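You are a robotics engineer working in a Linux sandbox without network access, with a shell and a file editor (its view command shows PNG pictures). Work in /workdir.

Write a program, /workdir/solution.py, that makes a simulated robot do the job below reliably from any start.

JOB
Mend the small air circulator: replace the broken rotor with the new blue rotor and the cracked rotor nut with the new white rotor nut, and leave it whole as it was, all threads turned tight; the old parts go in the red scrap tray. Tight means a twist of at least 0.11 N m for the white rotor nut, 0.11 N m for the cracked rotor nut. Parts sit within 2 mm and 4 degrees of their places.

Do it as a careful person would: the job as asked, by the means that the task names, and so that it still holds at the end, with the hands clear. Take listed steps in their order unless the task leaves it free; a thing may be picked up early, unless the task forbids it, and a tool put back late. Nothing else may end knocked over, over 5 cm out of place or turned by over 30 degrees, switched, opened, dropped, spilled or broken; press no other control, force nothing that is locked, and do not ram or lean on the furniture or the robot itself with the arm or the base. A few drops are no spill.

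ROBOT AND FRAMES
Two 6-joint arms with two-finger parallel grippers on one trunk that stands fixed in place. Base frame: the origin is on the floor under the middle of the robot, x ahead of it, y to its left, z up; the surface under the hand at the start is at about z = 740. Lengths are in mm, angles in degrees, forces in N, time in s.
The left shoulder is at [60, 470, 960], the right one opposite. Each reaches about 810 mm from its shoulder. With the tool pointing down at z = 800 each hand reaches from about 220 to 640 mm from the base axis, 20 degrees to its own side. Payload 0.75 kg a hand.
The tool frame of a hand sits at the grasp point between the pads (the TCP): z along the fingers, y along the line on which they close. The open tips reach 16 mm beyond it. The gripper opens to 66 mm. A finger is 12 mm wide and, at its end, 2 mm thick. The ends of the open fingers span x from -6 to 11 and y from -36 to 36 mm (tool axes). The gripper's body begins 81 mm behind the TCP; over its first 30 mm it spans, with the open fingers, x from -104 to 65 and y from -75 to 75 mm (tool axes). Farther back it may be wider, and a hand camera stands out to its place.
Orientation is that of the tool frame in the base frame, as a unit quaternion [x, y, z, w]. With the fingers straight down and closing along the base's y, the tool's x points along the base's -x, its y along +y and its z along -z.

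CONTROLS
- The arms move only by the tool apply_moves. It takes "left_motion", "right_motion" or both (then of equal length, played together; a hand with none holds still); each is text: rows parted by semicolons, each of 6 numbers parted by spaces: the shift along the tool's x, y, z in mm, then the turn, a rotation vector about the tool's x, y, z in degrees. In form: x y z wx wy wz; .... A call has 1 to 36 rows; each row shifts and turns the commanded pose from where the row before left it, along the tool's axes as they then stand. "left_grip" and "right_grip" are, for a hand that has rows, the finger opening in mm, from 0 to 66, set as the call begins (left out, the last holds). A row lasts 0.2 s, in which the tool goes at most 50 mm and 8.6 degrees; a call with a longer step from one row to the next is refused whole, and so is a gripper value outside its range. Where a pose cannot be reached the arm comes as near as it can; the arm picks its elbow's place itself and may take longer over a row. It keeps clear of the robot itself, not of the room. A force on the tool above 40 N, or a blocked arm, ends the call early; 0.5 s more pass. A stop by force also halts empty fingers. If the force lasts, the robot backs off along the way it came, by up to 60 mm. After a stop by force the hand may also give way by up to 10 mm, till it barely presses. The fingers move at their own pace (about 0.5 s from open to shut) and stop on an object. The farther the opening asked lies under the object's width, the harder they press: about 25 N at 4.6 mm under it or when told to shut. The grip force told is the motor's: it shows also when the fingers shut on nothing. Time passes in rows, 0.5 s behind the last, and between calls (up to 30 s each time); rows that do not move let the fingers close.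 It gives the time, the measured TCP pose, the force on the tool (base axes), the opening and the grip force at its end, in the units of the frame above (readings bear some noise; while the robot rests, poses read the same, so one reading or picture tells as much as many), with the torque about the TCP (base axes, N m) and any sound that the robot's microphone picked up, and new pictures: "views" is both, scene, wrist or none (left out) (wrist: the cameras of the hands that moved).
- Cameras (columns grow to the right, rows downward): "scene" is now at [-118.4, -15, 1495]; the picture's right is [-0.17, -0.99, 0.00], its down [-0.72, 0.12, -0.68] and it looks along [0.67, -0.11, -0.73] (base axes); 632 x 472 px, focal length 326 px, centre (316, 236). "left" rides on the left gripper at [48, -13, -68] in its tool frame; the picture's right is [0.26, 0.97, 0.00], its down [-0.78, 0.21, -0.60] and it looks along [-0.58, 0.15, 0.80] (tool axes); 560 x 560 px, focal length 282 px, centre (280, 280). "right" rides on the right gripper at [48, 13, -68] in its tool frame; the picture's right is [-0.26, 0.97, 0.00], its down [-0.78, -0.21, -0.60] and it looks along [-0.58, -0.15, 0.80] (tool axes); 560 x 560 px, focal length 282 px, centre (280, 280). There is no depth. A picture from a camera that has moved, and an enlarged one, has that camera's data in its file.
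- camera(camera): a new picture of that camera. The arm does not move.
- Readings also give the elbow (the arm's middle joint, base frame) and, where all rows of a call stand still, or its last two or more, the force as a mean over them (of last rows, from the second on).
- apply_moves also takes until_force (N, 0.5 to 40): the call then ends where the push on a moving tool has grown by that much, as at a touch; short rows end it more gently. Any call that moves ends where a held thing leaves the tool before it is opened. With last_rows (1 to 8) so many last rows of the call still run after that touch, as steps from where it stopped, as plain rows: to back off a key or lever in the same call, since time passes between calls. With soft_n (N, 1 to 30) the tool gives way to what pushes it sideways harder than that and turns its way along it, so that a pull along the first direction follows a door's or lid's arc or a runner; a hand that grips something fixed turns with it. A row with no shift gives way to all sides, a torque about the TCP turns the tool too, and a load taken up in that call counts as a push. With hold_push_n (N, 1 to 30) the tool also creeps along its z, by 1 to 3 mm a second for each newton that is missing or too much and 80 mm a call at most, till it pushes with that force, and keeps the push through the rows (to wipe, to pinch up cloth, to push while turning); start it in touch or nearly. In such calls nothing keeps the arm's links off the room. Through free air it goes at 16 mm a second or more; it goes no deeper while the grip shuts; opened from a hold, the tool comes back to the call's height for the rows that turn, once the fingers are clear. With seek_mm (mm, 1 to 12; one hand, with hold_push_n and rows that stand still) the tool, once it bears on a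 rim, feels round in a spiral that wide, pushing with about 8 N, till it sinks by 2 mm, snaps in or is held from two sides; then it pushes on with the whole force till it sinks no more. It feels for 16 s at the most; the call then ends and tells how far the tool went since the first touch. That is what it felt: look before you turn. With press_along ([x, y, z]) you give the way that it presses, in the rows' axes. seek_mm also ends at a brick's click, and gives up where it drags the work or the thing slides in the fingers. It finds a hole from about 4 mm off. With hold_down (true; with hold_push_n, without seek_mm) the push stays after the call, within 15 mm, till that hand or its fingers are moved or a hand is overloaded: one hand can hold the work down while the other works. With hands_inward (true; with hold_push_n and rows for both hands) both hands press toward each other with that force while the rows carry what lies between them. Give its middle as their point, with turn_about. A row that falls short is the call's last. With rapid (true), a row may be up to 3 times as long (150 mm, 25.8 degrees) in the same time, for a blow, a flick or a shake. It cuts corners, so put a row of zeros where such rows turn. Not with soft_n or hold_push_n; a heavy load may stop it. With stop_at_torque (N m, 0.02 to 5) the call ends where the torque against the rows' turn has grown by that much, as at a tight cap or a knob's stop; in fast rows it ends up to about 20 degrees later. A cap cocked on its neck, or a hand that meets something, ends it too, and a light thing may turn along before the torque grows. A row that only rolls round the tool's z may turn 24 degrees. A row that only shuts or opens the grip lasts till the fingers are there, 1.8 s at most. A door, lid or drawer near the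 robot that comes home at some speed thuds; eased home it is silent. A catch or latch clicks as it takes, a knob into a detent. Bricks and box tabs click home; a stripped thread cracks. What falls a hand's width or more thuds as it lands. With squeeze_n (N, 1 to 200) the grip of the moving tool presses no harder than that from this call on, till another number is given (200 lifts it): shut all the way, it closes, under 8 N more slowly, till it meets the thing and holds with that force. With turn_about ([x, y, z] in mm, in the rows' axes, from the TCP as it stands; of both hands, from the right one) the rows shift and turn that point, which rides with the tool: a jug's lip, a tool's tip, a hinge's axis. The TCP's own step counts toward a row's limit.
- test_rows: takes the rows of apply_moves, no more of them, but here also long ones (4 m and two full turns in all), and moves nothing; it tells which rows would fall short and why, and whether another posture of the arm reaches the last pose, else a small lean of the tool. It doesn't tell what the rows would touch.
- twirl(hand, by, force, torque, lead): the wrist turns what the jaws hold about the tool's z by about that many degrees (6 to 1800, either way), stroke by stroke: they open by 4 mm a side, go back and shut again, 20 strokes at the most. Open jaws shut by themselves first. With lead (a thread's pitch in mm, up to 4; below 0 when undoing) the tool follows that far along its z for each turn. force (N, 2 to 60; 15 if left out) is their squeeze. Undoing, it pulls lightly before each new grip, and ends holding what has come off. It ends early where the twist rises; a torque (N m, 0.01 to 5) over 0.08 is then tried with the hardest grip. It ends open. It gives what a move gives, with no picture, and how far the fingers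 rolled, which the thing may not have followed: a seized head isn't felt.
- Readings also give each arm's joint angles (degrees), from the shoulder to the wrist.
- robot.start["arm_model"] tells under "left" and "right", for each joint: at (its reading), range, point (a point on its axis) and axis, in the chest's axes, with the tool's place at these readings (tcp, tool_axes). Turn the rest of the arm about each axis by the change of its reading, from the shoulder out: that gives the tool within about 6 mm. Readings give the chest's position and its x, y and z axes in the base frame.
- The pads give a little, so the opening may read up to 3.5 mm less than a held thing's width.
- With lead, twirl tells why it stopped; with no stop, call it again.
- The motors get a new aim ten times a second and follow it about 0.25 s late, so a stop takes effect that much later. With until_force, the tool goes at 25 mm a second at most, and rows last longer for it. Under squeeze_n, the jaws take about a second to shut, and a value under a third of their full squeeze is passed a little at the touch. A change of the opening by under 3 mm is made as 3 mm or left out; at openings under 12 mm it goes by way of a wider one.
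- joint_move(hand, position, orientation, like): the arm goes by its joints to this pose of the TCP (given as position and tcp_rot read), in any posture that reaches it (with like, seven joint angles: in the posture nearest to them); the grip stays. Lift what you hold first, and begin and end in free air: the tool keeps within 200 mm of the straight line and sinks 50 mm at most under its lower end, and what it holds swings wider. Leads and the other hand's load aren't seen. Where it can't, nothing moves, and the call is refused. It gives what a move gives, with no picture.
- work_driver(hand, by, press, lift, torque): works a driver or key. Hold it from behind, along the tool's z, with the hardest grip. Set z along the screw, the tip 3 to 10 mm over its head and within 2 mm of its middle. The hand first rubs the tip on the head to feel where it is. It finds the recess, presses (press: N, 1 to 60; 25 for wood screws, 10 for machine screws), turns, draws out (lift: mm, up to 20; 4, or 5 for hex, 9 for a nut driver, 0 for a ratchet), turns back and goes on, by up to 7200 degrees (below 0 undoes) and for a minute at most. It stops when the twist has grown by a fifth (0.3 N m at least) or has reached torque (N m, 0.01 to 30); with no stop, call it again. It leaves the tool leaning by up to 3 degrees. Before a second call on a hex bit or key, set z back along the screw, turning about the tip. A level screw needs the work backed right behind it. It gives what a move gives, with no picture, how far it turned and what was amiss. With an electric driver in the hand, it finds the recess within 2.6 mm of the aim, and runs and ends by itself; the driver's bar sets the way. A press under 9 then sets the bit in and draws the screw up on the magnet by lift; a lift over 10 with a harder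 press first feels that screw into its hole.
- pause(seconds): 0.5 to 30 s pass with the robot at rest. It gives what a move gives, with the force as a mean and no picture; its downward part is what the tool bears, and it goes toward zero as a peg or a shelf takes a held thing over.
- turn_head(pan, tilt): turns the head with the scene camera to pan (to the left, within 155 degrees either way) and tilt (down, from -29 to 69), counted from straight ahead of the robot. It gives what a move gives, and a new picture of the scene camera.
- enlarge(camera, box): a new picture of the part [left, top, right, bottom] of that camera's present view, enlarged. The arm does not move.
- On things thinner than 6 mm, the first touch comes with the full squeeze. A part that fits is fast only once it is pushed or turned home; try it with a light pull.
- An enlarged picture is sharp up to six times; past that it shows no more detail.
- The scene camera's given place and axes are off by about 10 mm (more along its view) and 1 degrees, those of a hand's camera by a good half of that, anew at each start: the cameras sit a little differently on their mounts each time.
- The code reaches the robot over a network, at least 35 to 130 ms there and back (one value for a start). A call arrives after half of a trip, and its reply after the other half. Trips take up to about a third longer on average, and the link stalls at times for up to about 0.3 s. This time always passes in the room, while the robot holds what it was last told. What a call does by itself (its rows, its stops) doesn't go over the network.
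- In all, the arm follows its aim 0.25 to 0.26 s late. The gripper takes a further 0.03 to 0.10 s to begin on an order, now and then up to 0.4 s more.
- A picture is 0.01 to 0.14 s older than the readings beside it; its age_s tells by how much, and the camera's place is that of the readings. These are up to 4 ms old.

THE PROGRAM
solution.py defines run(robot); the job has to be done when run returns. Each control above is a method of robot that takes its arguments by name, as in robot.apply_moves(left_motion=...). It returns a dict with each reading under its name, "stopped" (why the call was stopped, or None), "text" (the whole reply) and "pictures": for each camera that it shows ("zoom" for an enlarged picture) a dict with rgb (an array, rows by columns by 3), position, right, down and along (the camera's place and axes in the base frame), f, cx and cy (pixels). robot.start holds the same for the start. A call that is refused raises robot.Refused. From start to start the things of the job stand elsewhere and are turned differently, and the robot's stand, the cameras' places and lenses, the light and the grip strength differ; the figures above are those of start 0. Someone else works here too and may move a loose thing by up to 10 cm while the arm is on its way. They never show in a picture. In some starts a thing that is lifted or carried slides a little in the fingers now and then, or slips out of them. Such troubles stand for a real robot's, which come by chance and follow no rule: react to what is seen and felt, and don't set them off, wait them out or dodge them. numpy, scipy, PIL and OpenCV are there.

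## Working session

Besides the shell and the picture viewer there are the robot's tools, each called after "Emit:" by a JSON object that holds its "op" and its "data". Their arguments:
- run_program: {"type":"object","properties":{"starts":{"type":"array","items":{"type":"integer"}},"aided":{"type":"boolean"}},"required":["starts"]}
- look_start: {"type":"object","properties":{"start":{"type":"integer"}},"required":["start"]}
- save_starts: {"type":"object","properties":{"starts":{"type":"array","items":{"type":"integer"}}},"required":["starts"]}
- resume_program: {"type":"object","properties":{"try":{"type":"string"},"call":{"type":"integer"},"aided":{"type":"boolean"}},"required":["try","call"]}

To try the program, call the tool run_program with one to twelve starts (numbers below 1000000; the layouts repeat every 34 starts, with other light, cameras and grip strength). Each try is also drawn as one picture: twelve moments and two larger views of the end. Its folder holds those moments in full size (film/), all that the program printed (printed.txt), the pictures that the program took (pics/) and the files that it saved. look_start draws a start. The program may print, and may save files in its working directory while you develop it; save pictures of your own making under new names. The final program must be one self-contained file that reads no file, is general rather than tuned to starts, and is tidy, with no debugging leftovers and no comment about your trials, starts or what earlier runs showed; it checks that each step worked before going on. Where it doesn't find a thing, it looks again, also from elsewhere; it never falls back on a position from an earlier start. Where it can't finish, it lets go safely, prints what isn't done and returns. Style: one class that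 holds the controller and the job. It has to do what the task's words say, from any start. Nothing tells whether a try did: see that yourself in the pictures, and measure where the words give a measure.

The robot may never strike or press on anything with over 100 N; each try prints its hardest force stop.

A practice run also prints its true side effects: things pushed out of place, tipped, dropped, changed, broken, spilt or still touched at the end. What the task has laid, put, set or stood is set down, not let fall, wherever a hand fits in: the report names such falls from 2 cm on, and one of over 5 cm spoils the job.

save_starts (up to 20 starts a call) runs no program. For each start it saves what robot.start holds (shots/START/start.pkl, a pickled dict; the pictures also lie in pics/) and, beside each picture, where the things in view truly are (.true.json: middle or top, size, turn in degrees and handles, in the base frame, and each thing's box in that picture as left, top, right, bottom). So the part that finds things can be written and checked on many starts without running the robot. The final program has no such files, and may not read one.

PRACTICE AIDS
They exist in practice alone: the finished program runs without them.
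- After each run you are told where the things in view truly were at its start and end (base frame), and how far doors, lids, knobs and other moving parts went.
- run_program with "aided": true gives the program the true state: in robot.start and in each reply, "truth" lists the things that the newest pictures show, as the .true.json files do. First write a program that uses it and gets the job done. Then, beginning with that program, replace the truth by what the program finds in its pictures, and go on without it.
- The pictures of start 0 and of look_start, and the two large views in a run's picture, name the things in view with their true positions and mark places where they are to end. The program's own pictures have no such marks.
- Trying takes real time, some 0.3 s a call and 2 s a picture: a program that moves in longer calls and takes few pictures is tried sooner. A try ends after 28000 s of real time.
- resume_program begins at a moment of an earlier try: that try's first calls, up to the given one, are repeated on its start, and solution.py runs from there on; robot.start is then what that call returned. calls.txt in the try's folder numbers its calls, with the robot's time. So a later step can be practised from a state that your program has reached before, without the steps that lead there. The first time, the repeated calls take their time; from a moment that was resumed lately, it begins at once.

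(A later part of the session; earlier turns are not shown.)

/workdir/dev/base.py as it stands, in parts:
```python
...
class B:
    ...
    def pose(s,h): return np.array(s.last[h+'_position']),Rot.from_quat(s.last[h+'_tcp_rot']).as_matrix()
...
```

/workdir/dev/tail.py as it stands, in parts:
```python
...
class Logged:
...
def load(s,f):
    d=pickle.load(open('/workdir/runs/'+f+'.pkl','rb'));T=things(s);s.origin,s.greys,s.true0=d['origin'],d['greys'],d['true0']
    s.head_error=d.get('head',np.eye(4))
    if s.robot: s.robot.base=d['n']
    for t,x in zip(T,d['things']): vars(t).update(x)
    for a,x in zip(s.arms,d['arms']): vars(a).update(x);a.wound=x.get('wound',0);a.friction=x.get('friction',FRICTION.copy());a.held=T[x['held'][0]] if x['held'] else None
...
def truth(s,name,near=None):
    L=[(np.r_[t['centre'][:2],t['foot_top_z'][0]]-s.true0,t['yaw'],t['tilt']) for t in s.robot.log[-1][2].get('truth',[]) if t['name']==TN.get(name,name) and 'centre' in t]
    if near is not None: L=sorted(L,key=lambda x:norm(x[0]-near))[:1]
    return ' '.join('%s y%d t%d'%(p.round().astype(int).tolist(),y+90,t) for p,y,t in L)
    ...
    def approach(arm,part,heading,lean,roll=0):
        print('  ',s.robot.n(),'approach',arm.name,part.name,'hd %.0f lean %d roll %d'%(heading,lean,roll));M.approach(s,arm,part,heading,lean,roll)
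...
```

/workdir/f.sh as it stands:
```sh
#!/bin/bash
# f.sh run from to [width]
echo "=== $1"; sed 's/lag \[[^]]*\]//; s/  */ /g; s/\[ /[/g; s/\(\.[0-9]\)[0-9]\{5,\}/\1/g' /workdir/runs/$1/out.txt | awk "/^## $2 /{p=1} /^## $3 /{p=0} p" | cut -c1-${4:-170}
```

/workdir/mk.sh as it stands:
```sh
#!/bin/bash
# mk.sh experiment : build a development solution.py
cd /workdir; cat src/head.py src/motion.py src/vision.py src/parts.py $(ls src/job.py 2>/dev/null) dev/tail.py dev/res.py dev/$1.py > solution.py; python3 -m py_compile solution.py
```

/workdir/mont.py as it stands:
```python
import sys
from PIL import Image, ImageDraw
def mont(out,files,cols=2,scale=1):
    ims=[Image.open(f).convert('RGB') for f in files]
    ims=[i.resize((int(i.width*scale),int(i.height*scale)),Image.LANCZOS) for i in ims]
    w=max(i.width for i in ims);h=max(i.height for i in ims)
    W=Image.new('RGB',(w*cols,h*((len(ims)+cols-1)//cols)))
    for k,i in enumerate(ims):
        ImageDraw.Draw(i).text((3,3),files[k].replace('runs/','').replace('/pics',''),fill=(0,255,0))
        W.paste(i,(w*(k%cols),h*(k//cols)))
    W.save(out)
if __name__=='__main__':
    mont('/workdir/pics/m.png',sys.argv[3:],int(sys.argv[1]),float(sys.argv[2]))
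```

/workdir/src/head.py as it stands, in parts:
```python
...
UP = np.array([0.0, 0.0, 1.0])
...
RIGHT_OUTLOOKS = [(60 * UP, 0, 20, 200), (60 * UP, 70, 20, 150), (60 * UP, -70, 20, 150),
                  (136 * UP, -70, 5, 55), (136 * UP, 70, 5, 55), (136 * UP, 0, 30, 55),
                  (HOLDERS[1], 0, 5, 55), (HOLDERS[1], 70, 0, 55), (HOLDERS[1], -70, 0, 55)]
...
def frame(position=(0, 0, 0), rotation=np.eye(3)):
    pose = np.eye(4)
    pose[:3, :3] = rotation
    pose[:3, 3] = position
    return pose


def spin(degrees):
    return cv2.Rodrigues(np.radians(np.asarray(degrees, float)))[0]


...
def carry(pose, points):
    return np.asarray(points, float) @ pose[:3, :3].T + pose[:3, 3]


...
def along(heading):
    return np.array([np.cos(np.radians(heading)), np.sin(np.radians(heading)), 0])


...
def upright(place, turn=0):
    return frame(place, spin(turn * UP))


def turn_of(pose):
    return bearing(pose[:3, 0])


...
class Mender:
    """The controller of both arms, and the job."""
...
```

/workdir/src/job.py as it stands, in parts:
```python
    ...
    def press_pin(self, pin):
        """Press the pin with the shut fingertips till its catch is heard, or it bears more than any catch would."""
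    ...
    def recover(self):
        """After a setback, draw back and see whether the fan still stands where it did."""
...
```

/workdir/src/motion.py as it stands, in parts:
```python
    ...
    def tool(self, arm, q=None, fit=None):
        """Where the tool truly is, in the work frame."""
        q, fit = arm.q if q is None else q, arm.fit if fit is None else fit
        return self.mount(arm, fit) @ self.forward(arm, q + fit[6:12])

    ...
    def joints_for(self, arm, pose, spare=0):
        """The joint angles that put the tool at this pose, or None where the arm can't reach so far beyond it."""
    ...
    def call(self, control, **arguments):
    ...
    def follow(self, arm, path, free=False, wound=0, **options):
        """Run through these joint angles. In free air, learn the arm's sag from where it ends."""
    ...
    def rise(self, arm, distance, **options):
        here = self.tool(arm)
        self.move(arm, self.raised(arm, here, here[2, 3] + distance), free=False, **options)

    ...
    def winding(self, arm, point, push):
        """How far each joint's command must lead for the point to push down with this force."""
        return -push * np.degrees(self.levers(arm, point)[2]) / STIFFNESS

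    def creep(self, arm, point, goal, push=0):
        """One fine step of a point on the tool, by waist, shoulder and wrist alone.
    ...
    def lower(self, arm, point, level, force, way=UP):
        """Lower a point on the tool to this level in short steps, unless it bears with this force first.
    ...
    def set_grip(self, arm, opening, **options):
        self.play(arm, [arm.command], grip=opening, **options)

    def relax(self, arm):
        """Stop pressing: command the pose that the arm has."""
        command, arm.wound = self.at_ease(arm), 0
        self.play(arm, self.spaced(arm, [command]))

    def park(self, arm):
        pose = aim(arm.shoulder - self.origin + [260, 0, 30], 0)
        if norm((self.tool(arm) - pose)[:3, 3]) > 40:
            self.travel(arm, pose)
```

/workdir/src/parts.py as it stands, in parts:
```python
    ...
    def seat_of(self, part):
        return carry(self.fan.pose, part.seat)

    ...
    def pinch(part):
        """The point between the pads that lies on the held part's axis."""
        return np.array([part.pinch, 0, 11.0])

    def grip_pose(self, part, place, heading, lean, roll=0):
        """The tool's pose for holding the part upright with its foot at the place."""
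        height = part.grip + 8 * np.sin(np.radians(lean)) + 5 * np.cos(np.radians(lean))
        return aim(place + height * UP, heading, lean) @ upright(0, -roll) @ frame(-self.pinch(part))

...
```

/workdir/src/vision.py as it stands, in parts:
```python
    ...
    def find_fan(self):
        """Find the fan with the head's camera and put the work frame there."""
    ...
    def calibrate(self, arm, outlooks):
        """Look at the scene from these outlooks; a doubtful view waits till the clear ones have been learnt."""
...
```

View /workdir/pics/m.png

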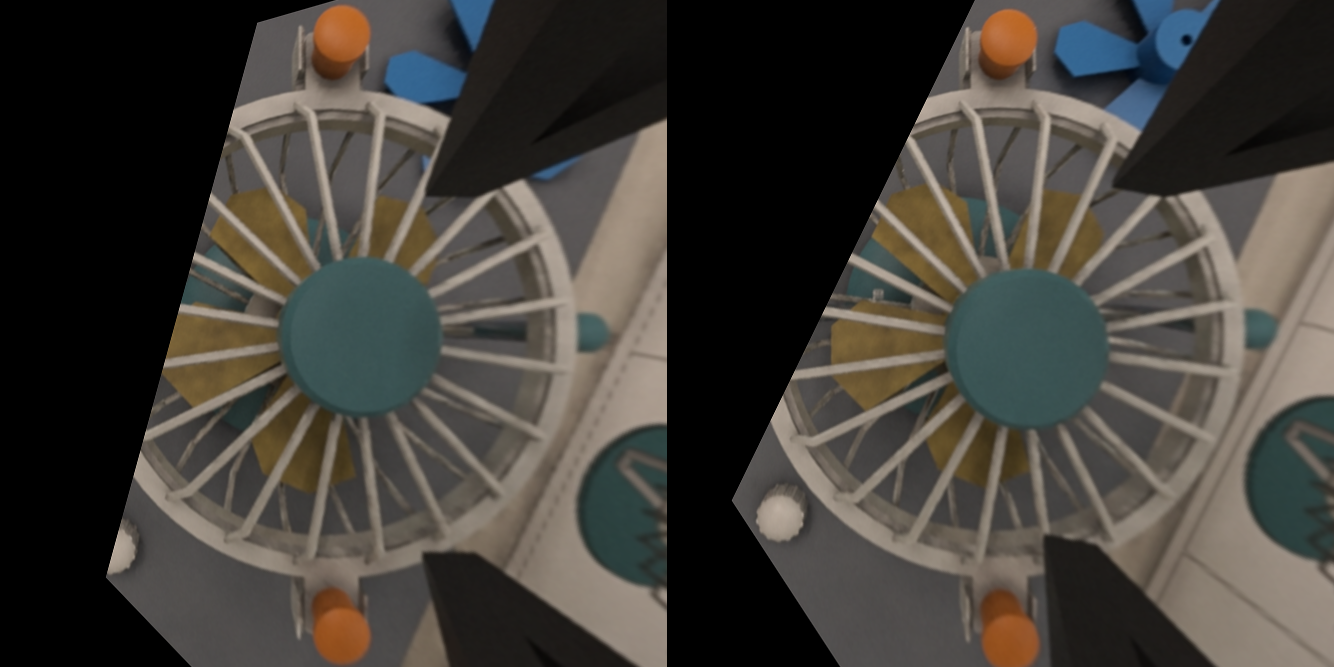

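```bash
cd /workdir && cat dev/tl.py dev/off.py; python3 - <<'E'
import pickle,numpy as np
np.set_printoptions(precision=2,suppress=True,linewidth=220)
L=pickle.load(open('runs/062_start1/log.pkl','rb'))
for rng in (range(76,82),range(136,142),range(160,172),range(226,235),range(263,268),range(307,314)):
  for k in rng:
    n,a,r,_=L[k]
    if 'right_position' not in r or n in('camera','enlarge'): continue
    rows=a.get('right_motion','')
    tot=np.array([[float(v) for v in x.split()] for x in rows.split(';')]).sum(0) if rows else ''
    print(k,n[:5],a.get('right_grip',''),tot,np.array(r['right_position']),np.array(r['right_joint angles'])[[0,1,3,4,5,6]],np.array(r['right_wrist_force']),r['right_finger_gap'],r.get('heard') or '')
  print()
E
```

```text
"""tl.py run first last [name]: call table"""
import pickle,sys,numpy as np
run,a,b=sys.argv[1],int(sys.argv[2]),int(sys.argv[3]);name=sys.argv[4] if len(sys.argv)>4 else None
L=pickle.load(open('/workdir/runs/%s/log.pkl'%run,'rb'))
base=int(open('/workdir/runs/%s/calls.txt'%run).read().split('\n')[-2].split()[0])-len(L)+1
for i,(n,k,r,_) in enumerate(L):
    if not a<=i+base<=b: continue
    h='left' if 'left_motion' in k else 'right'
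    T=[(t['centre'],t['yaw'],t['tilt']) for t in r.get('truth',[]) if t['name']==name and 'centre' in t]
    if h+'_position' in r: print(i+base,r['t'],h[0],k.get(h+'_motion','').count(';')+1,k.get(h+'_grip',''),r[h+'_position'],r[h+'_wrist_force'],'gap',r[h+'_finger_gap'],r[h+'_finger_force'],r.get('heard',''),(r['stopped'] or '')[:50],T)
    else: print(i+base,n,T)
"""offline helpers"""
import sys,pickle,glob,subprocess,numpy as np,cv2
sys.path.insert(0,'/workdir')
src=''.join(open('/workdir/src/%s.py'%n).read() for n in('head','motion','vision','parts','job'))+open('/workdir/dev/tail.py').read()
exec(src)
def mk(run):
    L=pickle.load(open('/workdir/runs/%s/log.pkl'%run,'rb'))
    st=L[0][2]
    if 'arm_model' not in st: st=dict(st,arm_model=pickle.load(open('/workdir/shots/0/start.pkl','rb'))['arm_model'])
    s=Mender(SimpleNamespace(start=st));s.robot=None
    return s,L
def lview(f):
    d=pickle.load(open(f,'rb'));v=SimpleNamespace(**d['view']);v.image=cv2.imdecode(d['png'],1)[...,::-1].astype(np.float32)/d['grey'];v.hidden=cv2.imdecode(d['hid'],0);return d,v
76 apply  [-0.97 -2.9   2.32  0.21  0.24  0.33] [ 424.7 -172.7  867.9] [40.7 29.2 85.5 -3.9 65.6 39.8] [-1.7 -1.6 10.2] 20.0 
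77 apply 0.0 [0. 0. 0. 0. 0. 0.] [ 424.6 -173.1  867.8] [40.7 29.2 85.4 -3.9 65.7 39.8] [-0.6 -0.4  8.9] 15.0 pop
78 apply  [ -4.55   2.67 -13.64  -1.19  -1.46   0.13] [ 424.7 -173.1  867.8] [40.7 29.3 85.4 -3.9 65.7 39.8] [0.5 0.4 4. ] 15.0 
79 apply 28.6 [0. 0. 0. 0. 0. 0.] [ 425.  -173.9  868.2] [40.6 29.2 85.4 -4.1 65.8 39.8] [-0.3 -0.9  0.6] 28.8 
81 apply  [ -3.87   0.44 -27.64  -0.48  -0.85   0.18] [ 424.7 -173.8  885.8] [40.6 28.  83.8 -3.9 68.9 39.8] [-0.7  0.1 -2.8] 29.0 

136 apply  [ 1.3  -0.41  4.32  0.12  0.2  -0.06] [385.8   1.5 867.7] [56.8 52.3 43.3 -4.1 84.2 31.3] [ 1.9  2.5 14.2] 20.2 
137 apply 0.0 [0. 0. 0. 0. 0. 0.] [385.3   2.3 867.4] [56.9 52.3 43.4 -4.1 84.  31.3] [ 1.7  1.2 11. ] 15.0 pop
138 apply  [ -4.2   -1.5  -15.77  -0.77  -1.3    0.36] [385.    1.9 867.5] [56.9 52.3 43.4 -4.1 84.2 31.3] [-1.4 -3.7 -1. ] 15.0 
139 apply 28.6 [0. 0. 0. 0. 0. 0.] [382.9   4.5 867.7] [57.1 52.3 43.3 -3.9 84.1 31.3] [3.4 4.7 0.3] 29.0 snap
141 apply  [ -3.43  -0.32 -28.58  -0.49  -0.8    0.36] [383.3   3.5 886.3] [57.1 52.2 39.8 -4.1 88.  31.3] [ 0.1 -2.  -2.8] 29.0 

160 apply  [ 1.   -0.43  3.84  0.36  0.57 -0.  ] [386.5   1.9 867.5] [56.7 53.3 41.4 -4.1 85.6 31.3] [-2.7 -1.6 11.9] 20.0 
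161 apply 0.0 [0. 0. 0. 0. 0. 0.] [386.7   1.7 867.6] [56.8 53.7 40.6 -4.2 86.3 31.3] [-5.3 -7.8 10.4] 14.8 
162 apply  [ -1.29   6.66 -32.15  -1.42  -2.33  -0.45] [386.6   1.7 867.5] [56.8 53.7 40.6 -4.2 86.4 31.3] [ 4.   4.9 -3.2] 14.8 
163 apply  [-2.34 -2.56 -2.89 -0.15 -0.28  0.34] [385.9   1.3 867.7] [56.8 53.7 40.6 -4.1 86.7 31.3] [-0.7 -0.4 -5.8] 14.8 
164 apply  [-1.17  0.47 -3.07 -0.25 -0.4   0.03] [386.5   1.  868.3] [56.7 53.7 40.4 -4.1 86.9 31.3] [ 3.1  4.6 -6. ] 14.8 
165 apply  [ 3.67 -0.99 14.85  0.94  1.55 -0.11] [386.1   1.9 867.8] [56.8 53.7 40.6 -4.1 86.5 31.3] [ 3.3  4.7 -1.2] 14.8 
166 apply 28.6 [0. 0. 0. 0. 0. 0.] [380.2   5.5 868.7] [57.4 53.7 40.5 -4.  86.7 31.3] [-2.  -0.3 -2.2] 28.5 
168 apply  [ -1.23   2.7  -29.05  -0.61  -1.    -0.06] [387.1  -2.5 881.7] [56.6 53.8 37.8 -4.4 90.3 31.3] [-1.5 -5.4 -8.6] 29.0 
169 apply  [  3.39  -7.94 -13.71   0.39  -0.02   0.29] [388.3  -9.2 887.9] [56.1 52.8 38.6 -4.6 91.4 31.3] [ 6.6  6.8 -7.8] 29.0 
170 joint   [388.3  -9.2 888. ] [56.1 52.8 38.6 -4.6 91.4 31.3] [ 7.   7.4 -7.9] 29.0 
171 apply 28.6 [-2.45  4.47 -0.3  -1.63 -1.58  0.47] [389.8  -4.1 890.3] [56.2 51.2 41.1 -4.3 87.8 31.6] [ 9.1 11.2 -6.2] 29.0 

226 apply  [ 1.22 -0.46  3.99  0.27  0.41 -0.04] [382.7   6.8 867.5] [57.3 53.1 41.8 -4.  84.9 31.9] [-1.  -1.9 16.6] 19.5 
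227 apply 0.0 [0. 0. 0. 0. 0. 0.] [382.7   7.  867.7] [57.3 53.3 41.4 -4.1 85.2 31.9] [-2.5 -2.5 17.8] 14.8 
228 apply  [ -5.24   1.62 -35.93  -1.8   -2.85   0.18] [381.3   6.5 867.6] [57.4 53.2 41.6 -4.  85.3 31.9] [ 6.  11.8  0.2] 14.8 
229 apply  [ 0.25  0.51  8.28  0.21  0.36 -0.06] [381.3   6.6 867.6] [57.4 53.  41.9 -4.  85.  31.9] [4.  7.2 5.5] 14.8 
230 apply 28.6 [0. 0. 0. 0. 0. 0.] [375.7  10.6 868.2] [58.  53.1 41.8 -3.6 85.1 31.9] [-3.  -1.1 -3.1] 28.5 
232 apply  [ -0.62   2.57 -28.67  -0.55  -0.7    0.14] [383.2   2.4 881.1] [57.1 53.2 39.1 -4.1 88.7 31.9] [ 3.2  3.1 -6.5] 29.2 
233 apply  [  2.67  -8.2  -14.53   0.34  -0.07   0.37] [380.3  -3.7 885.4] [57.  52.1 40.4 -4.2 89.7 31.9] [ 4.6  6.2 -7.4] 29.0 
234 joint   [380.3  -3.7 885.5] [57.  52.1 40.4 -4.2 89.7 31.9] [ 5.4  6.1 -7.7] 29.0 

263 apply  [ 2.18 -0.91  5.07  0.46  0.75 -0.04] [378.4  16.  867.8] [58.1 55.1 37.9 -3.9 86.7 31.5] [ 0.4  1.5 13.1] 19.8 
264 apply 0.0 [0. 0. 0. 0. 0. 0.] [378.7  14.9 867.3] [58.  55.1 38.  -3.9 86.7 31.5] [ 2.   2.2 12.6] 14.8 pop
265 apply  [ -6.22   2.18 -21.84  -1.54  -2.46   0.17] [379.   15.3 867.4] [58.  55.2 37.8 -3.9 86.8 31.5] [-0.4 -1.6  2.1] 14.8 
266 apply 28.6 [0. 0. 0. 0. 0. 0.] [375.1  19.8 867.9] [58.6 55.1 37.8 -3.8 86.4 31.5] [4.4 9.  2.4] 28.5 snap

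307 apply  [ 1.02 -0.36  3.92  0.33  0.51 -0.02] [380.4  18.2 867.1] [58.  57.5 33.3 -3.9 89.5 31.3] [-3.6 -4.9  9.7] 19.8 
308 apply 0.0 [0. 0. 0. 0. 0. 0.] [380.9  17.4 866.9] [58.  57.5 33.4 -3.9 89.6 31.3] [-0.9 -2.3 11.7] 14.5 
309 apply  [ -4.43   4.48 -27.7   -1.66  -2.65  -0.1 ] [381.1  17.1 869.1] [57.9 57.6 32.7 -3.9 90.2 31.3] [-3.8 -6.6 -2.8] 14.5 pop
310 apply  [ 0.03 -4.23  7.92  0.63  1.01  0.37] [381.2  17.  869.3] [57.9 57.6 32.7 -4.  90.2 31.2] [-4.8 -6.5 -2.2] 14.5 
311 apply 28.6 [0. 0. 0. 0. 0. 0.] [381.5  19.  873.3] [57.9 57.6 32.  -3.7 90.4 31.3] [-2.1 -1.8 -0.2] 28.5 
313 apply  [ -2.7   -0.35 -27.25  -2.5   -3.93  -0.24] [381.9  19.7 886.9] [58.  52.7 38.8 -3.7 85.3 31.3] [ 4.8  5.1 -2. ] 28.5 
```

```bash
cd /workdir && cp -r src src_v5 && cat dev/p1.py; cat > dev/p2.py <<'E'
def pz(s,pin):
    s.call('camera',camera='scene')
    T=s.robot.log[-1][2].get('truth',[])
    P=sorted([(norm(np.array(t['centre'])-s.true0-pin.pose[:3,3]),t['centre'][2]-749-12,t['tilt']) for t in T if t['name']=='guard pin' and 'centre' in t])
    F=[t for t in T if t['name']=='small fan body']
    return 'pin %s fan %s'%(P[0][1:] if P and P[0][0]<40 else None,truth(s,'fan'))
def trial(s,pin,heading,lean):
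    arm=s.right;pin.pinch=0.5;point=s.pinch(pin)
    s.approach(arm,pin,heading,lean)
    s.set_grip(arm,pin.width+6)
    s.lower(arm,point,pin.level+13,4)
    s.set_grip(arm,0)
    start=s.tool(arm);c=carry(start,point);out=['shut %.1f%s'%(arm.gap,'' if pin.latched else ' POP')]
    extra=0
    for k in range(6):
        was=not pin.latched
        if was and extra>=8: break
        path=[arm.q]+[s.joints_for(arm,frame(c)@frame(rotation=spin(along(heading-90)*a))@frame(-c)@start) for a in (extra+1.3,extra+2.7,extra+4)]
        s.follow(arm,path,wound=s.winding(arm,point,5));extra+=4
        out.append('%d:%s F%.0f g%.1f%s'%(extra,carry(s.tool(arm),point)-c,s.now['right_wrist_force'][2],arm.gap,'' if pin.latched else ' POP'))
        if was: break
    low=carry(s.tool(arm),point)
    for pull in (0,2):
        if carry(s.tool(arm),point)[2]<low[2]+.8 and not pin.latched: Mender.creep(s,arm,point,low+2*UP,-pull)
    up=carry(s.tool(arm),point)
    s.relax(arm);s.set_grip(arm,pin.width+10);d=carry(inv(upright(up,heading)),carry(s.tool(arm),point))
    s.rise(arm,20)
    print('TRIAL pin',s.pins.index(pin),'hd %.0f lean %d'%(heading,lean),' | '.join(out),'|| lift %.1f drift'%(up-low)[2],d,'latched',pin.latched,pz(s,pin))
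    pin.pinch=1.5
    if not pin.latched: s.press_pin(pin)
def main(s):
    s.park(s.left);s.park(s.right);s.find_fan();s.calibrate(s.right,RIGHT_OUTLOOKS);print()
    for k,az,lean in [(0,0,0),(1,0,0),(1,1,0),(0,0,13),(0,1,13),(0,1,23),(1,0,0),(1,1,0)]:
        pin=s.pins[k];place=s.seat_of(pin)
        heading=turn_of(s.fan.pose)+az*45
        while s.joints_for(s.right,s.grip_pose(pin,place+8*UP,heading,lean),4) is None: lean+=1
        try: trial(s,pin,heading,lean)
        except Setback as e:
            print('SETBACK',e);s.recover()
    s.park(s.right)
E
./mk.sh p2
```

```text
def main(s):
    s.park(s.left);s.park(s.right);s.find_fan();s.calibrate(s.right,RIGHT_OUTLOOKS);print()
    arm,pin=s.right,s.pins[0];M=Mender
    for lean,x,hd in [(0,1.5,0),(5,1.5,0),(5,3.5,0),(10,1.5,0),(10,5.5,0),(15,5,0),(15,7.5,0),(20,5,0),(20,7.5,0),(20,10,0),(30,7.5,0),(30,10,0),(30,12,0),(20,7.5,25),(20,10,25),(30,10,25)]:
        pin.pinch=x;point=s.pinch(pin)
        try:
            s.approach(arm,pin,turn_of(s.fan.pose)+hd,lean)
            level=pin.pose[2,3]+13
            s.set_grip(arm,pin.width+5);s.lower(arm,point,level,8)
            s.sound,low='',carry(s.tool(arm),point)
            s.set_grip(arm,0);g=arm.gap;a=s.sound
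            s.creep(arm,point,low+5*UP,0);b=s.sound
            if not b: s.creep(arm,point,low+5*UP,-2)
            c=s.sound;up=carry(s.tool(arm),point)[2]-low[2]
            s.let_go(pin);d=s.sound;s.rise(arm,20)
            print('VAR',lean,x,hd,'low',low-pin.pose[:3,3]*[1,1,0],'gap',g,[a,b,c,d],'up %.1f'%up)
            pin.pinch=1.5
            if 'pop' in d: s.press_pin(pin)
        except Setback as e: print('VAR',lean,x,hd,e);s.withdraw()
```

Emit:
{"op": "run_program", "data": {"starts": [1,4,7,30], "aided": true}}

```text
start 1: the program ran to its end; ended at 469 s after 349 calls; force stops 0; side effects: none; picture: runs/063_start1/film.png
truly, at the start (base frame, mm): blue rotor middle [470.0, 89.0, 763.0], turned -90.0 degrees; front guard middle [420.0, -85.0, 864.0], turned -90.0 degrees; white rotor nut middle [379.0, -235.0, 758.0], turned -95.0 degrees; guard pin middle [420.0, 7.0, 854.0], turned -90.0 degrees; guard pin middle [420.0, -177.0, 854.0], turned -90.0 degrees; broken rotor middle [413.0, -88.0, 835.0], turned -90.0 degrees; cracked rotor nut middle [420.0, -85.0, 858.0], turned -90.0 degrees; red scrap tray top [400.0, 269.0, 753.0], turned -90.0 degrees; fan parts board middle [400.0, -20.0, 750.0], turned -90.0 degrees; small fan body middle [420.0, -85.0, 804.0], turned -90.0 degrees; red scrap tray middle [400.0, 269.0, 760.0], turned -90.0 degrees; small air circulator leaflet middle [699.0, -115.0, 873.0], turned -93.0 degrees
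truly, at the end (base frame, mm): blue rotor middle [470.0, 89.0, 763.0], turned -90.0 degrees; front guard middle [419.0, -84.0, 864.0], turned -89.0 degrees; white rotor nut middle [379.0, -235.0, 758.0], turned -95.0 degrees; guard pin middle [419.0, 8.0, 854.0], turned -106.0 degrees; guard pin middle [421.0, -176.0, 854.0], turned -133.0 degrees; broken rotor middle [412.0, -87.0, 835.0], turned -90.0 degrees; cracked rotor nut middle [420.0, -84.0, 858.0], turned -89.0 degrees; red scrap tray top [400.0, 269.0, 753.0], turned -90.0 degrees; red scrap tray middle [400.0, 269.0, 760.0], turned -90.0 degrees

start 4: the program ran to its end; ended at 507 s after 361 calls; force stops 0; side effects: none; picture: runs/063_start4/film.png
truly, at the start (base frame, mm): blue rotor middle [570.0, -61.0, 763.0], turned -90.0 degrees; front guard middle [520.0, -235.0, 864.0], turned -90.0 degrees; white rotor nut middle [428.0, -437.0, 758.0], turned -89.0 degrees; guard pin middle [520.0, -327.0, 854.0], turned -90.0 degrees; broken rotor middle [513.0, -238.0, 835.0], turned -90.0 degrees; cracked rotor nut middle [520.0, -235.0, 858.0], turned -90.0 degrees; red scrap tray top [500.0, 119.0, 753.0], turned -90.0 degrees; red scrap tray middle [500.0, 119.0, 760.0], turned -90.0 degrees; small fan body middle [520.0, -235.0, 804.0], turned -90.0 degrees; fan parts board middle [500.0, -170.0, 750.0], turned -90.0 degrees
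truly, at the end (base frame, mm): blue rotor middle [570.0, -61.0, 763.0], turned -90.0 degrees; front guard middle [519.0, -235.0, 864.0], turned -88.0 degrees; white rotor nut middle [428.0, -437.0, 758.0], turned -89.0 degrees; guard pin middle [515.0, -144.0, 854.0], turned -167.0 degrees; guard pin middle [491.0, -277.0, 809.0], turned -29.0 degrees; broken rotor middle [512.0, -239.0, 835.0], turned -88.0 degrees; red scrap tray top [500.0, 119.0, 753.0], turned -90.0 degrees; small fan body middle [519.0, -235.0, 804.0], turned -88.0 degrees; fan parts board middle [500.0, -170.0, 750.0], turned -90.0 degrees

start 7: the program ran to its end; ended at 463 s after 347 calls; force stops 0; side effects: none; picture: runs/063_start7/film.png
truly, at the start (base frame, mm): blue rotor middle [520.0, 139.0, 763.0], turned -90.0 degrees; front guard middle [470.0, -35.0, 864.0], turned -90.0 degrees; white rotor nut middle [310.0, -227.0, 758.0], turned 81.0 degrees; guard pin middle [470.0, 57.0, 854.0], turned -90.0 degrees; guard pin middle [470.0, -127.0, 854.0], turned -90.0 degrees; broken rotor middle [463.0, -38.0, 835.0], turned -90.0 degrees; cracked rotor nut middle [470.0, -35.0, 858.0], turned -90.0 degrees; red scrap tray top [450.0, 319.0, 753.0], turned -90.0 degrees; small fan body middle [470.0, -35.0, 804.0], turned -90.0 degrees; fan parts board middle [450.0, 30.0, 750.0], turned -90.0 degrees; red scrap tray middle [450.0, 319.0, 760.0], turned -90.0 degrees
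truly, at the end (base frame, mm): blue rotor middle [520.0, 139.0, 763.0], turned -90.0 degrees; front guard middle [469.0, -35.0, 864.0], turned -90.0 degrees; white rotor nut middle [310.0, -227.0, 758.0], turned 81.0 degrees; guard pin middle [468.0, 57.0, 854.0], turned -84.0 degrees; broken rotor middle [462.0, -38.0, 835.0], turned -89.0 degrees; red scrap tray top [450.0, 319.0, 753.0], turned -90.0 degrees; red scrap tray middle [450.0, 319.0, 760.0], turned -90.0 degrees

start 30: the program ran to its end; ended at 502 s after 370 calls; force stops 0; side effects: none; picture: runs/063_start30/film.png
truly, at the start (base frame, mm): blue rotor middle [568.0, -2.0, 763.0], turned -4.0 degrees; front guard middle [570.0, -185.0, 864.0], turned -90.0 degrees; white rotor nut middle [586.0, -320.0, 758.0], turned 122.0 degrees; guard pin middle [570.0, -277.0, 854.0], turned -90.0 degrees; broken rotor middle [563.0, -188.0, 835.0], turned -90.0 degrees; cracked rotor nut middle [570.0, -185.0, 858.0], turned -90.0 degrees; red scrap tray top [550.0, 169.0, 753.0], turned -90.0 degrees; small fan body middle [570.0, -185.0, 804.0], turned -90.0 degrees; fan parts board middle [550.0, -120.0, 750.0], turned -90.0 degrees; red scrap tray middle [550.0, 169.0, 760.0], turned -90.0 degrees
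truly, at the end (base frame, mm): blue rotor middle [568.0, -2.0, 763.0], turned -3.0 degrees; front guard middle [570.0, -185.0, 864.0], turned -89.0 degrees; white rotor nut middle [586.0, -320.0, 758.0], turned 122.0 degrees; guard pin middle [569.0, -93.0, 854.0], turned -100.0 degrees; guard pin middle [571.0, -277.0, 854.0], turned -124.0 degrees; broken rotor middle [562.0, -188.0, 835.0], turned -89.0 degrees; red scrap tray top [550.0, 169.0, 753.0], turned -90.0 degrees; small fan body middle [570.0, -185.0, 804.0], turned -89.0 degrees; red scrap tray middle [550.0, 169.0, 760.0], turned -90.0 degrees
```

```bash
cd /workdir && for d in runs/063_*; do echo == $d; grep -E '^TRIAL|SETBACK|Error|STOP' $d/out.txt | sed 's/  */ /g; s/\[ /[/g' | cut -c1-420; done
```

```text
== runs/063_start1
TRIAL pin 0 hd 0 lean 0 shut 14.8 POP | 4:[-0.4 0.1 -0.1] F6 g14.8 POP || lift 0.3 drift [0. -1.6 0.7] latched False pin (94.0, 0) fan [0, 0, 0] y0 t0
TRIAL pin 1 hd -0 lean 11 shut 15.5 | 4:[-0.2 -0.3 0.1] F6 g15.5 | 8:[-0.7 -0.3 0.1] F7 g15.5 POP || lift 1.3 drift [-0.5 -0.6 0. ] latched False pin (94.0, 0) fan [0, 0, 0] y0 t0
TRIAL pin 1 hd 45 lean 7 shut 15.5 | 4:[-0.2 -1.3 0.3] F8 g15.5 | 8:[-1. -1.4 0.6] F8 g15.5 POP || lift 0.5 drift [-0.4 -0.1 -0.2] latched False pin (94.0, 0) fan [-1, 0, 0] y-1 t0
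TRIAL pin 0 hd -1 lean 13 shut 15.5 | 4:[-0.2 -0.2 -0.1] F4 g15.5 | 8:[0. -0. 0.1] F4 g15.5 POP || lift 1.9 drift [-0.3 0.5 -0.1] latched False pin (94.0, 0) fan [-1, 1, 0] y0 t0
TRIAL pin 0 hd 46 lean 13 shut 15.5 | 4:[-0.5 -0.2 0.9] F4 g15.5 POP | 8:[-0.8 -0.8 0.8] F5 g15.5 POP || lift 1.5 drift [-1.1 0.1 -0.4] latched False pin (94.0, 0) fan [-1, 1, 0] y0 t0
TRIAL pin 0 hd 45 lean 23 shut 18.8 | 4:[-0.6 -0.9 0.1] F2 g18.8 | 8:[-0.8 -0.8 0.3] F4 g18.8 | 12:[-1.1 -1.2 0.4] F5 g18.8 | 16:[-1.3 -1.8 0.3] F6 g18.8 | 20:[-1.6 -2.1 0.1] F8 g18.8 | 24:[-1.4 -2.3 0.5] F14 g18.5 || lift 0.0 drift [-0.1 -0.1 0.2] latched True pin (93.0, 0) fan [-1, 0, 0] y0 t0
TRIAL pin 1 hd -0 lean 10 shut 15.5 | 4:[0. -0.1 0.3] F6 g15.5 | 8:[0.2 0.1 0. ] F6 g15.5 | 12:[-0.3 0.1 0.7] F7 g15.5 POP || lift 0.9 drift [-0.3 0.3 -0.1] latched False pin (94.0, 0) fan [-1, 0, 0] y1 t0
TRIAL pin 1 hd 45 lean 7 shut 15.5 | 4:[0.1 -0.4 0.4] F6 g15.5 POP | 8:[-0.3 -0.4 1. ] F6 g15.5 POP || lift 1.7 drift [0.9 0.2 1.7] latched False pin (94.0, 0) fan [0, 1, 0] y1 t0
== runs/063_start30
TRIAL pin 0 hd 0 lean 0 shut 15.2 POP | 4:[-0.9 -0.3 0.4] F6 g15.2 POP || lift 1.5 drift [0.4 -0.5 0.1] latched False pin (94.0, 0) fan [0, 0, 0] y0 t0
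TRIAL pin 1 hd 0 lean 21 shut 15.5 | 4:[-0.1 -0.3 0.3] F5 g15.5 | 8:[-0.2 -0.3 0.4] F5 g15.5 | 12:[-0.2 -0.3 0.9] F4 g15.5 | 16:[-0.2 -0.3 1. ] F5 g15.5 | 20:[-0.2 -0.4 1.5] F5 g15.5 | 24:[-0.3 -0.1 1.7] F4 g15.5 || lift 0.0 drift [-2.1 4. 1. ] latched True pin (93.0, 0) fan [0, 0, 0] y0 t0
TRIAL pin 1 hd 45 lean 17 shut 15.5 | 4:[-0.3 -0.6 0.3] F7 g15.5 POP | 8:[-0.6 -0.6 1. ] F6 g15.5 POP || lift 0.9 drift [-0.2 -0.4 -0.1] latched False pin (94.0, 0) fan [-1, 0, 0] y0 t0
TRIAL pin 0 hd -0 lean 13 shut 15.5 | 4:[0.2 -0.2 -0. ] F3 g15.5 | 8:[-0. -0.3 0.2] F5 g15.5 POP || lift 1.2 drift [-0.2 0.7 0.1] latched False pin (94.0, 0) fan [-1, 0, 0] y0 t0
TRIAL pin 0 hd 46 lean 13 shut 15.5 | 4:[-0.5 -0.4 0.3] F6 g15.5 POP | 8:[-0.4 -0.5 1.1] F6 g15.5 POP || lift 0.6 drift [0.2 0.6 0.1] latched False pin (94.0, 0) fan [-1, 0, 0] y0 t0
TRIAL pin 0 hd 46 lean 23 shut 19.2 | 4:[-1. -0.6 0.2] F3 g19.2 | 8:[-1.3 -0.9 0.2] F4 g19.2 | 12:[-1.7 -1.2 0. ] F4 g19.2 | 16:[-1.9 -1.3 0.3] F5 g19.2 | 20:[-2.2 -1.8 0.4] F4 g19.2 | 24:[-2.4 -1.8 0.4] F7 g18.9 || lift 0.0 drift [-0. -0.3 0. ] latched True pin (93.0, 0) fan [-1, 0, 0] y0 t0
TRIAL pin 1 hd 0 lean 21 shut 15.5 | 4:[0.2 -0.9 0.6] F7 g15.5 | 8:[0.2 -1.1 0.7] F8 g15.5 | 12:[0.2 -1.2 0.9] F7 g15.5 | 16:[0.2 -0.8 1.2] F8 g15.5 | 20:[0.4 -0.9 1.5] F8 g15.5 | 24:[0.4 -0.9 1.9] F7 g15.5 || lift 0.0 drift [0.4 -0.1 1.9] latched False pin (94.0, 0) fan [-1, 0, 0] y0 t0
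TRIAL pin 1 hd 45 lean 17 shut 15.5 | 4:[-0.9 -0.6 0.2] F6 g15.5 POP | 8:[-1. -1. 0.5] F6 g15.5 POP || lift 1.2 drift [0.1 0.3 0.1] latched False pin (94.0, 0) fan [0, 0, 0] y1 t0
== runs/063_start4
TRIAL pin 0 hd 0 lean 0 shut 14.7 POP | 4:[-0.7 -0. -0.2] F6 g14.7 POP || lift 0.9 drift [0.1 -0.3 0. ] latched False pin (94.0, 0) fan [0, 0, 0] y0 t0
TRIAL pin 1 hd -0 lean 0 shut 15.0 | 4:[-0.4 0.2 0.4] F7 g15.0 POP | 8:[-1.2 0.2 1. ] F8 g15.0 POP || lift 0.9 drift [-0.5 -0.4 -0. ] latched False pin (94.0, 0) fan [0, 0, 0] y0 t0
TRIAL pin 1 hd 45 lean 0 shut 15.7 | 4:[-0.1 -0.6 0.8] F7 g15.7 POP | 8:[-0.9 -1.1 0.9] F5 g15.7 POP || lift 4.4 drift [0.6 -0.1 0.1] latched False pin (94.0, 0) fan [-1, 0, 0] y1 t0
TRIAL pin 0 hd -0 lean 13 shut 15.7 | 4:[-0.2 -0.2 0.1] F3 g15.7 | 8:[-0.4 -0.1 0.4] F5 g15.7 POP || lift 1.5 drift [-0.5 -0.1 -0. ] latched False pin (94.0, 0) fan [-1, 0, 0] y0 t0
TRIAL pin 0 hd 46 lean 13 shut 18.7 | 4:[-0.6 -0.2 -0.3] F6 g18.6 | 8:[-1.7 -0.6 0.7] F5 g16.8 POP || lift 4.4 drift [-0.1 1.2 0. ] latched False pin None fan [-1, -1, 0] y2 t0
SETBACK the guard pin isn't seen standing in its lug
SETBACK the guard pin isn't where it was seen
TRIAL pin 1 hd 2 lean 0 shut 14.9 POP | 4:[-0.5 -0.1 0.1] F7 g14.7 POP || lift 1.2 drift [-0. -0.1 0.4] latched False pin (94.0, 0) fan [-1, -1, 0] y2 t0
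TRIAL pin 1 hd 47 lean 0 shut 15.7 | 4:[-0.2 -0.3 0.4] F5 g15.7 POP | 8:[0.1 0. 1.1] F7 g15.7 POP || lift 2.7 drift [0.5 -0.1 0.1] latched False pin (94.0, 0) fan [-1, 0, 0] y2 t0
== runs/063_start7
TRIAL pin 0 hd 0 lean 0 shut 15.1 POP | 4:[-0.7 -0.2 0.2] F6 g15.1 POP || lift 1.2 drift [-0.5 -0.4 0. ] latched False pin (94.0, 0) fan [0, 0, 0] y0 t0
TRIAL pin 1 hd 1 lean 42 shut 15.6 | 4:[-0.1 -0.1 -0.2] F7 g15.6 | 8:[-0.9 -0.1 0.2] F3 g15.6 | 12:[-1. 0. 0.2] F7 g15.6 | 16:[-1.2 0.1 0. ] F12 g15.6 | 20:[-1.5 0.1 0.1] F10 g15.6 | 24:[-1.7 0.2 0. ] F10 g15.6 || lift 0.0 drift [-2.8 2.4 0.8] latched True pin (93.0, 0) fan [0, 0, 0] y1 t0
TRIAL pin 1 hd 45 lean 24 shut 15.6 | 4:[-0.5 -0.4 0.3] F6 g15.6 POP | 8:[-1.2 -0.7 0.7] F5 g15.6 POP || lift 1.7 drift [0.1 -0.5 -0.1] latched False pin (94.0, 0) fan [0, 0, 0] y1 t0
TRIAL pin 0 hd -1 lean 13 shut 15.6 | 4:[-0. -0.2 0.1] F4 g15.6 | 8:[-0.4 -0.3 0.3] F5 g15.6 POP || lift 1.7 drift [0.1 -0. 0.6] latched False pin (94.0, 0) fan [0, 0, 0] y1 t0
TRIAL pin 0 hd 46 lean 13 shut 15.6 | 4:[-0.5 -0.6 0.5] F4 g15.6 POP | 8:[-0.8 -1.2 1. ] F5 g15.6 POP || lift 1.2 drift [-1.2 0.2 -0.3] latched False pin (94.0, 0) fan [0, 0, 0] y1 t0
TRIAL pin 0 hd 46 lean 23 shut 15.6 | 4:[-0.7 -0.8 0.2] F3 g15.6 POP | 8:[-1. -1.1 0.7] F4 g15.6 POP || lift 1.3 drift [-0.8 0.2 -0.6] latched False pin (94.0, 0) fan [0, 0, 0] y0 t0
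TRIAL pin 1 hd 1 lean 42 shut 15.6 | 4:[-0.2 -0.2 0.4] F9 g15.6 | 8:[-0.4 -0.2 0.4] F8 g15.6 | 12:[-0.5 -0.5 0.3] F9 g15.6 | 16:[-0.6 -0.1 0. ] F14 g15.6 | 20:[-0.8 -0.3 -0. ] F12 g15.6 | 24:[-1.2 -0.3 0. ] F12 g15.6 || lift 0.0 drift [-3.3 2.5 0.6] latched True pin (93.0, 0) fan [-1, 0, 0] y0 t0
TRIAL pin 1 hd 45 lean 24 shut 15.8 | 4:[-0.6 -0.5 0.3] F4 g15.8 | 8:[-1.2 -1.2 0.8] F5 g15.8 | 12:[-1.4 -1.6 1. ] F5 g15.8 | 16:[-1.9 -1.9 1.2] F5 g15.8 | 20:[-2.1 -1.8 2.7] F5 g15.6 POP || lift 2.7 drift [-1.3 -0.5 -1.4] latched False pin (94.0, 0) fan [-1, 0, 0] y0 t0
```

```bash
cd /workdir && ./f.sh 062_start17 1 2 200 | tail -12;  ./f.sh 062_start17 6 9 200 | head -60
```

```text
 SOUND 154 pop
 shut 154 pt [-22.9 86.8 111.1] F [4.1 4.5 15. ] Mz 0.03 gap 14.2
 154 lower [-22.9 86.8 111.1] to 112.5/3: [-22.9 86.8]
 letgo 156 pt [-23.7 86.8 112.2] F [-8.5 -7.4 -0.5] Mz 0.04 gap 28.1 fan [1, -1, 0] y15 t0 | guard [1, -1, 94] y15 t0 | guard pin [-23, 87, 94] y15 t0
 158 approach right guard hd 15 lean 0 roll 0
 162 loc fan's rim h119 s0.94 o0 [0.9 -1.4 0.1] y15.2 t0.0 T [1, -1, 0] y15 t0
 163 loc guard h127 s0.95 o0 [0.9 -1.4 94.3] y15.2 t0.1 T [1, -1, 94] y15 t0
 shut 170 pt [1.2 -0.7 133.2] F [-3.1 -1.9 -0.8] Mz 0.12 gap 40.6
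 171 creep [0.7 -0.8 99.3] 0 err [-0. -0.5 -2.4] Fz -2.8
 172 creep [0.7 -0.8 99.3] -2 err [-0.2 0.5 -0.2] Fz -1.6
 177 hold guard h82 s0.44 o1 d [-0.1 -0.2 3.7] [0.6 -0.1 1.1] [-22.1 -419.5 21.2] y-3.6 t0.2 T [-22, -420, 21] y-3 t0
== dump s02 call 180 t 279.0
=== 062_start17
## 6 fitting the guard
 585 loc fan's rim h102 s0.78 o1 [-0.5 -3.2 0.4] y13.3 t0.1 T [0, -3, 0] y13 t0
 585 loc fan h147 s0.89 o0 [-0.5 -3.3 0.4] y13.3 t0.0 T [0, -3, 0] y13 t0
 585 approach right guard hd -0 lean 0 roll 0
 589 NOLOC guard h66 s0.49 o2 [-20. -420. -8.2] y-0.0 t0.2 T [-21, -421, -9] y0 t0
 SETBACK 589 [('guard', 'missing', '[-21.8 -420.9 -9. ] y-0.1 t0.0', '[-21, -421, -9] y0 t0')]
While fitting the guard: the guard isn't where it was seen.
 596 loc fan's rim h170 s0.94 o1 [-0.3 -3.2 0.9] y13.3 t0.6 T [0, -3, 0] y13 t0
 599 loc fan's rim h100 s0.79 o0 [-0.6 -3. 0.2] y13.3 t0.0 T [0, -3, 0] y13 t0
 599 loc fan h145 s0.90 o0 [-0.6 -3. 0.2] y13.4 t0.0 T [0, -3, 0] y13 t0
 602 loc fan's rim h106 s0.80 o1 [-0.8 -3.3 0.2] y13.4 t0.2 T [0, -3, 0] y13 t0
 602 loc fan h149 s0.89 o0 [-0.8 -3.3 0.1] y13.3 t0.1 T [0, -3, 0] y13 t0
 search guard [-19. -420. -9.] y-0.1 t0.0 T [-21, -421, -9] y0 t0
 608 approach right guard hd -0 lean 0 roll 0
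 612 loc guard h83 s0.61 o3 [-20.9 -420.5 -7.6] y0.3 t3.8 T [-21, -421, -9] y0 t0
 shut 616 pt [-21.2 -421. 30.4] F [-4.3 1.4 2. ] Mz -0.02 gap 40.6
 621 hold guard h163 s0.86 o5 d [1.3 -4. 0.8] [1.2 -0.7 1.6] [-2.3 -4.8 114. ] y12.5 t4.0 T [-3, -5, 108] y13 t4
 settle [-1.5 0.2 3.2] 7 [0.3 1. -0. ] [0.3 -0.3 -0.1] fr [31 55 55 10 15 25]
 632 lower [0.3 -3.1 105.6] to 99.6/3: 102.9/-0.2 101.6/0.2 98.2/-1.6 [-1.2 -4.1]
 634 lower [-1.2 -4.1 98.2] to 94.4/3: 96.9/1.5 94.3/0.2 [-1.8 -4.4]
 637 lower [-2. -4.4 93.7] to 92.0/4: 93.7/2.1 93.7/5.8 [-1.9 -4.3]
 644 loc fan's rim h100 s0.85 o0 [-0.6 -4.4 0. ] y13.3 t0.0 T [0, -3, 0] y13 t0
 644 loc fan h100 s0.88 o1 [-0.4 -4.6 -0. ] y13.8 t0.2 T [0, -3, 0] y13 t0
 645 NOLOC guard h59 s0.44 o9 [2.3 -1.1 96.4] y10.9 t0.1 T [0, -4, 94] y13 t0
 SETBACK 645 []
While fitting the guard: the guard isn't seen sitting in its place.
 648 loc fan's rim h128 s0.88 o1 [-0.2 -4.9 0.6] y13.8 t0.6 T [0, -3, 0] y13 t0
 651 loc fan's rim h102 s0.86 o0 [-0.9 -4.1 -0.1] y13.8 t0.0 T [0, -3, 0] y13 t0
 651 loc fan h99 s0.85 o0 [-0.8 -4.3 -0.1] y13.7 t0.1 T [0, -3, 0] y13 t0
 654 loc fan's rim h104 s0.86 o0 [-1.1 -4.5 0.1] y13.7 t0.1 T [0, -3, 0] y13 t0
 654 loc fan h102 s0.86 o1 [-1.1 -4.7 0.1] y13.7 t0.2 T [0, -3, 0] y13 t0
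 654 approach right guard hd 14 lean 0 roll 0
 657 loc fan's rim h114 s0.89 o0 [-0.5 -4.2 0.1] y13.7 t0.1 T [0, -3, 0] y13 t0
 658 NOLOC guard h69 s0.51 o1 [1.5 -1.3 97.5] y11.4 t0.9 T [0, -4, 94] y13 t0
 SETBACK 658 [('guard', 'missing', '[-0.6 -4.2 94.1] y13.7 t0.1', '[0, -4, 94] y13 t0')]
While fitting the guard: the guard isn't where it was seen.
 661 loc fan's rim h146 s0.81 o1 [3.8 -6.2 1.3] y13.7 t0.6 T [0, -3, 0] y13 t0
 664 NOLOC fan's rim h39 s0.28 o2 [3.3 -0. -0.7] y13.7 t0.3 T [0, -3, 0] y13 t0
 667 NOLOC fan's rim h39 s0.28 o1 [3.5 0.4 -0.3] y13.7 t0.2 T [0, -3, 0] y13 t0
 670 NOLOC fan's rim h69 s0.52 o14 [1. -5.5 2.6] y13.7 t0.5 T [0, -3, 0] y13 t0
 673 NOLOC fan's rim h59 s0.45 o7 [1.9 -6. 1.9] y13.7 t0.3 T [0, -3, 0] y13 t0
While fitting the guard: the fan isn't seen where it should be.
 676 loc fan's rim h147 s0.82 o1 [3.8 -6.2 1.3] y13.7 t0.7 T [0, -3, 0] y13 t0
 679 NOLOC fan's rim h41 s0.30 o2 [3.5 -0. -0.6] y13.7 t0.3 T [0, -3, 0] y13 t0
 682 NOLOC fan's rim h43 s0.32 o2 [3.2 -0. -1. ] y13.7 t0.2 T [0, -3, 0] y13 t0
 685 NOLOC fan's rim h71 s0.54 o10 [1.3 -5.6 2.4] y13.7 t0.4 T [0, -3, 0] y13 t0
 688 NOLOC fan's rim h37 s0.27 o2 [3. 0.5 -0.8] y13.7 t0.2 T [0, -3, 0] y13 t0
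While fitting the guard: the fan isn't seen where it should be.
 691 loc fan's rim h147 s0.82 o1 [3.8 -6.2 1.3] y13.7 t0.6 T [0, -3, 0] y13 t0
 694 NOLOC fan's rim h37 s0.27 o1 [3.2 0.3 -0.6] y13.7 t0.2 T [0, -3, 0] y13 t0
 697 NOLOC fan's rim h37 s0.27 o1 [3.1 0. -0.6] y13.7 t0.2 T [0, -3, 0] y13 t0
 700 NOLOC fan's rim h41 s0.30 o2 [3.3 0.2 -1.1] y13.7 t0.2 T [0, -3, 0] y13 t0
 703 NOLOC fan's rim h65 s0.50 o13 [1.2 -5.3 2.6] y13.7 t0.5 T [0, -3, 0] y13 t0
While fitting the guard: the fan isn't seen where it should be.
GAVE UP
real time 1333 cpu 24
```

```bash
cd /workdir && python3 mont.py 3 0.8 runs/062_start17/o_163_guard.jpg runs/062_start17/o_177_held_guard.jpg runs/062_start17/o_589_guard.jpg runs/062_start17/o_612_guard.jpg runs/062_start17/o_645_guard.jpg runs/062_start17/o_658_guard.jpg
```

```text
(no output)
```

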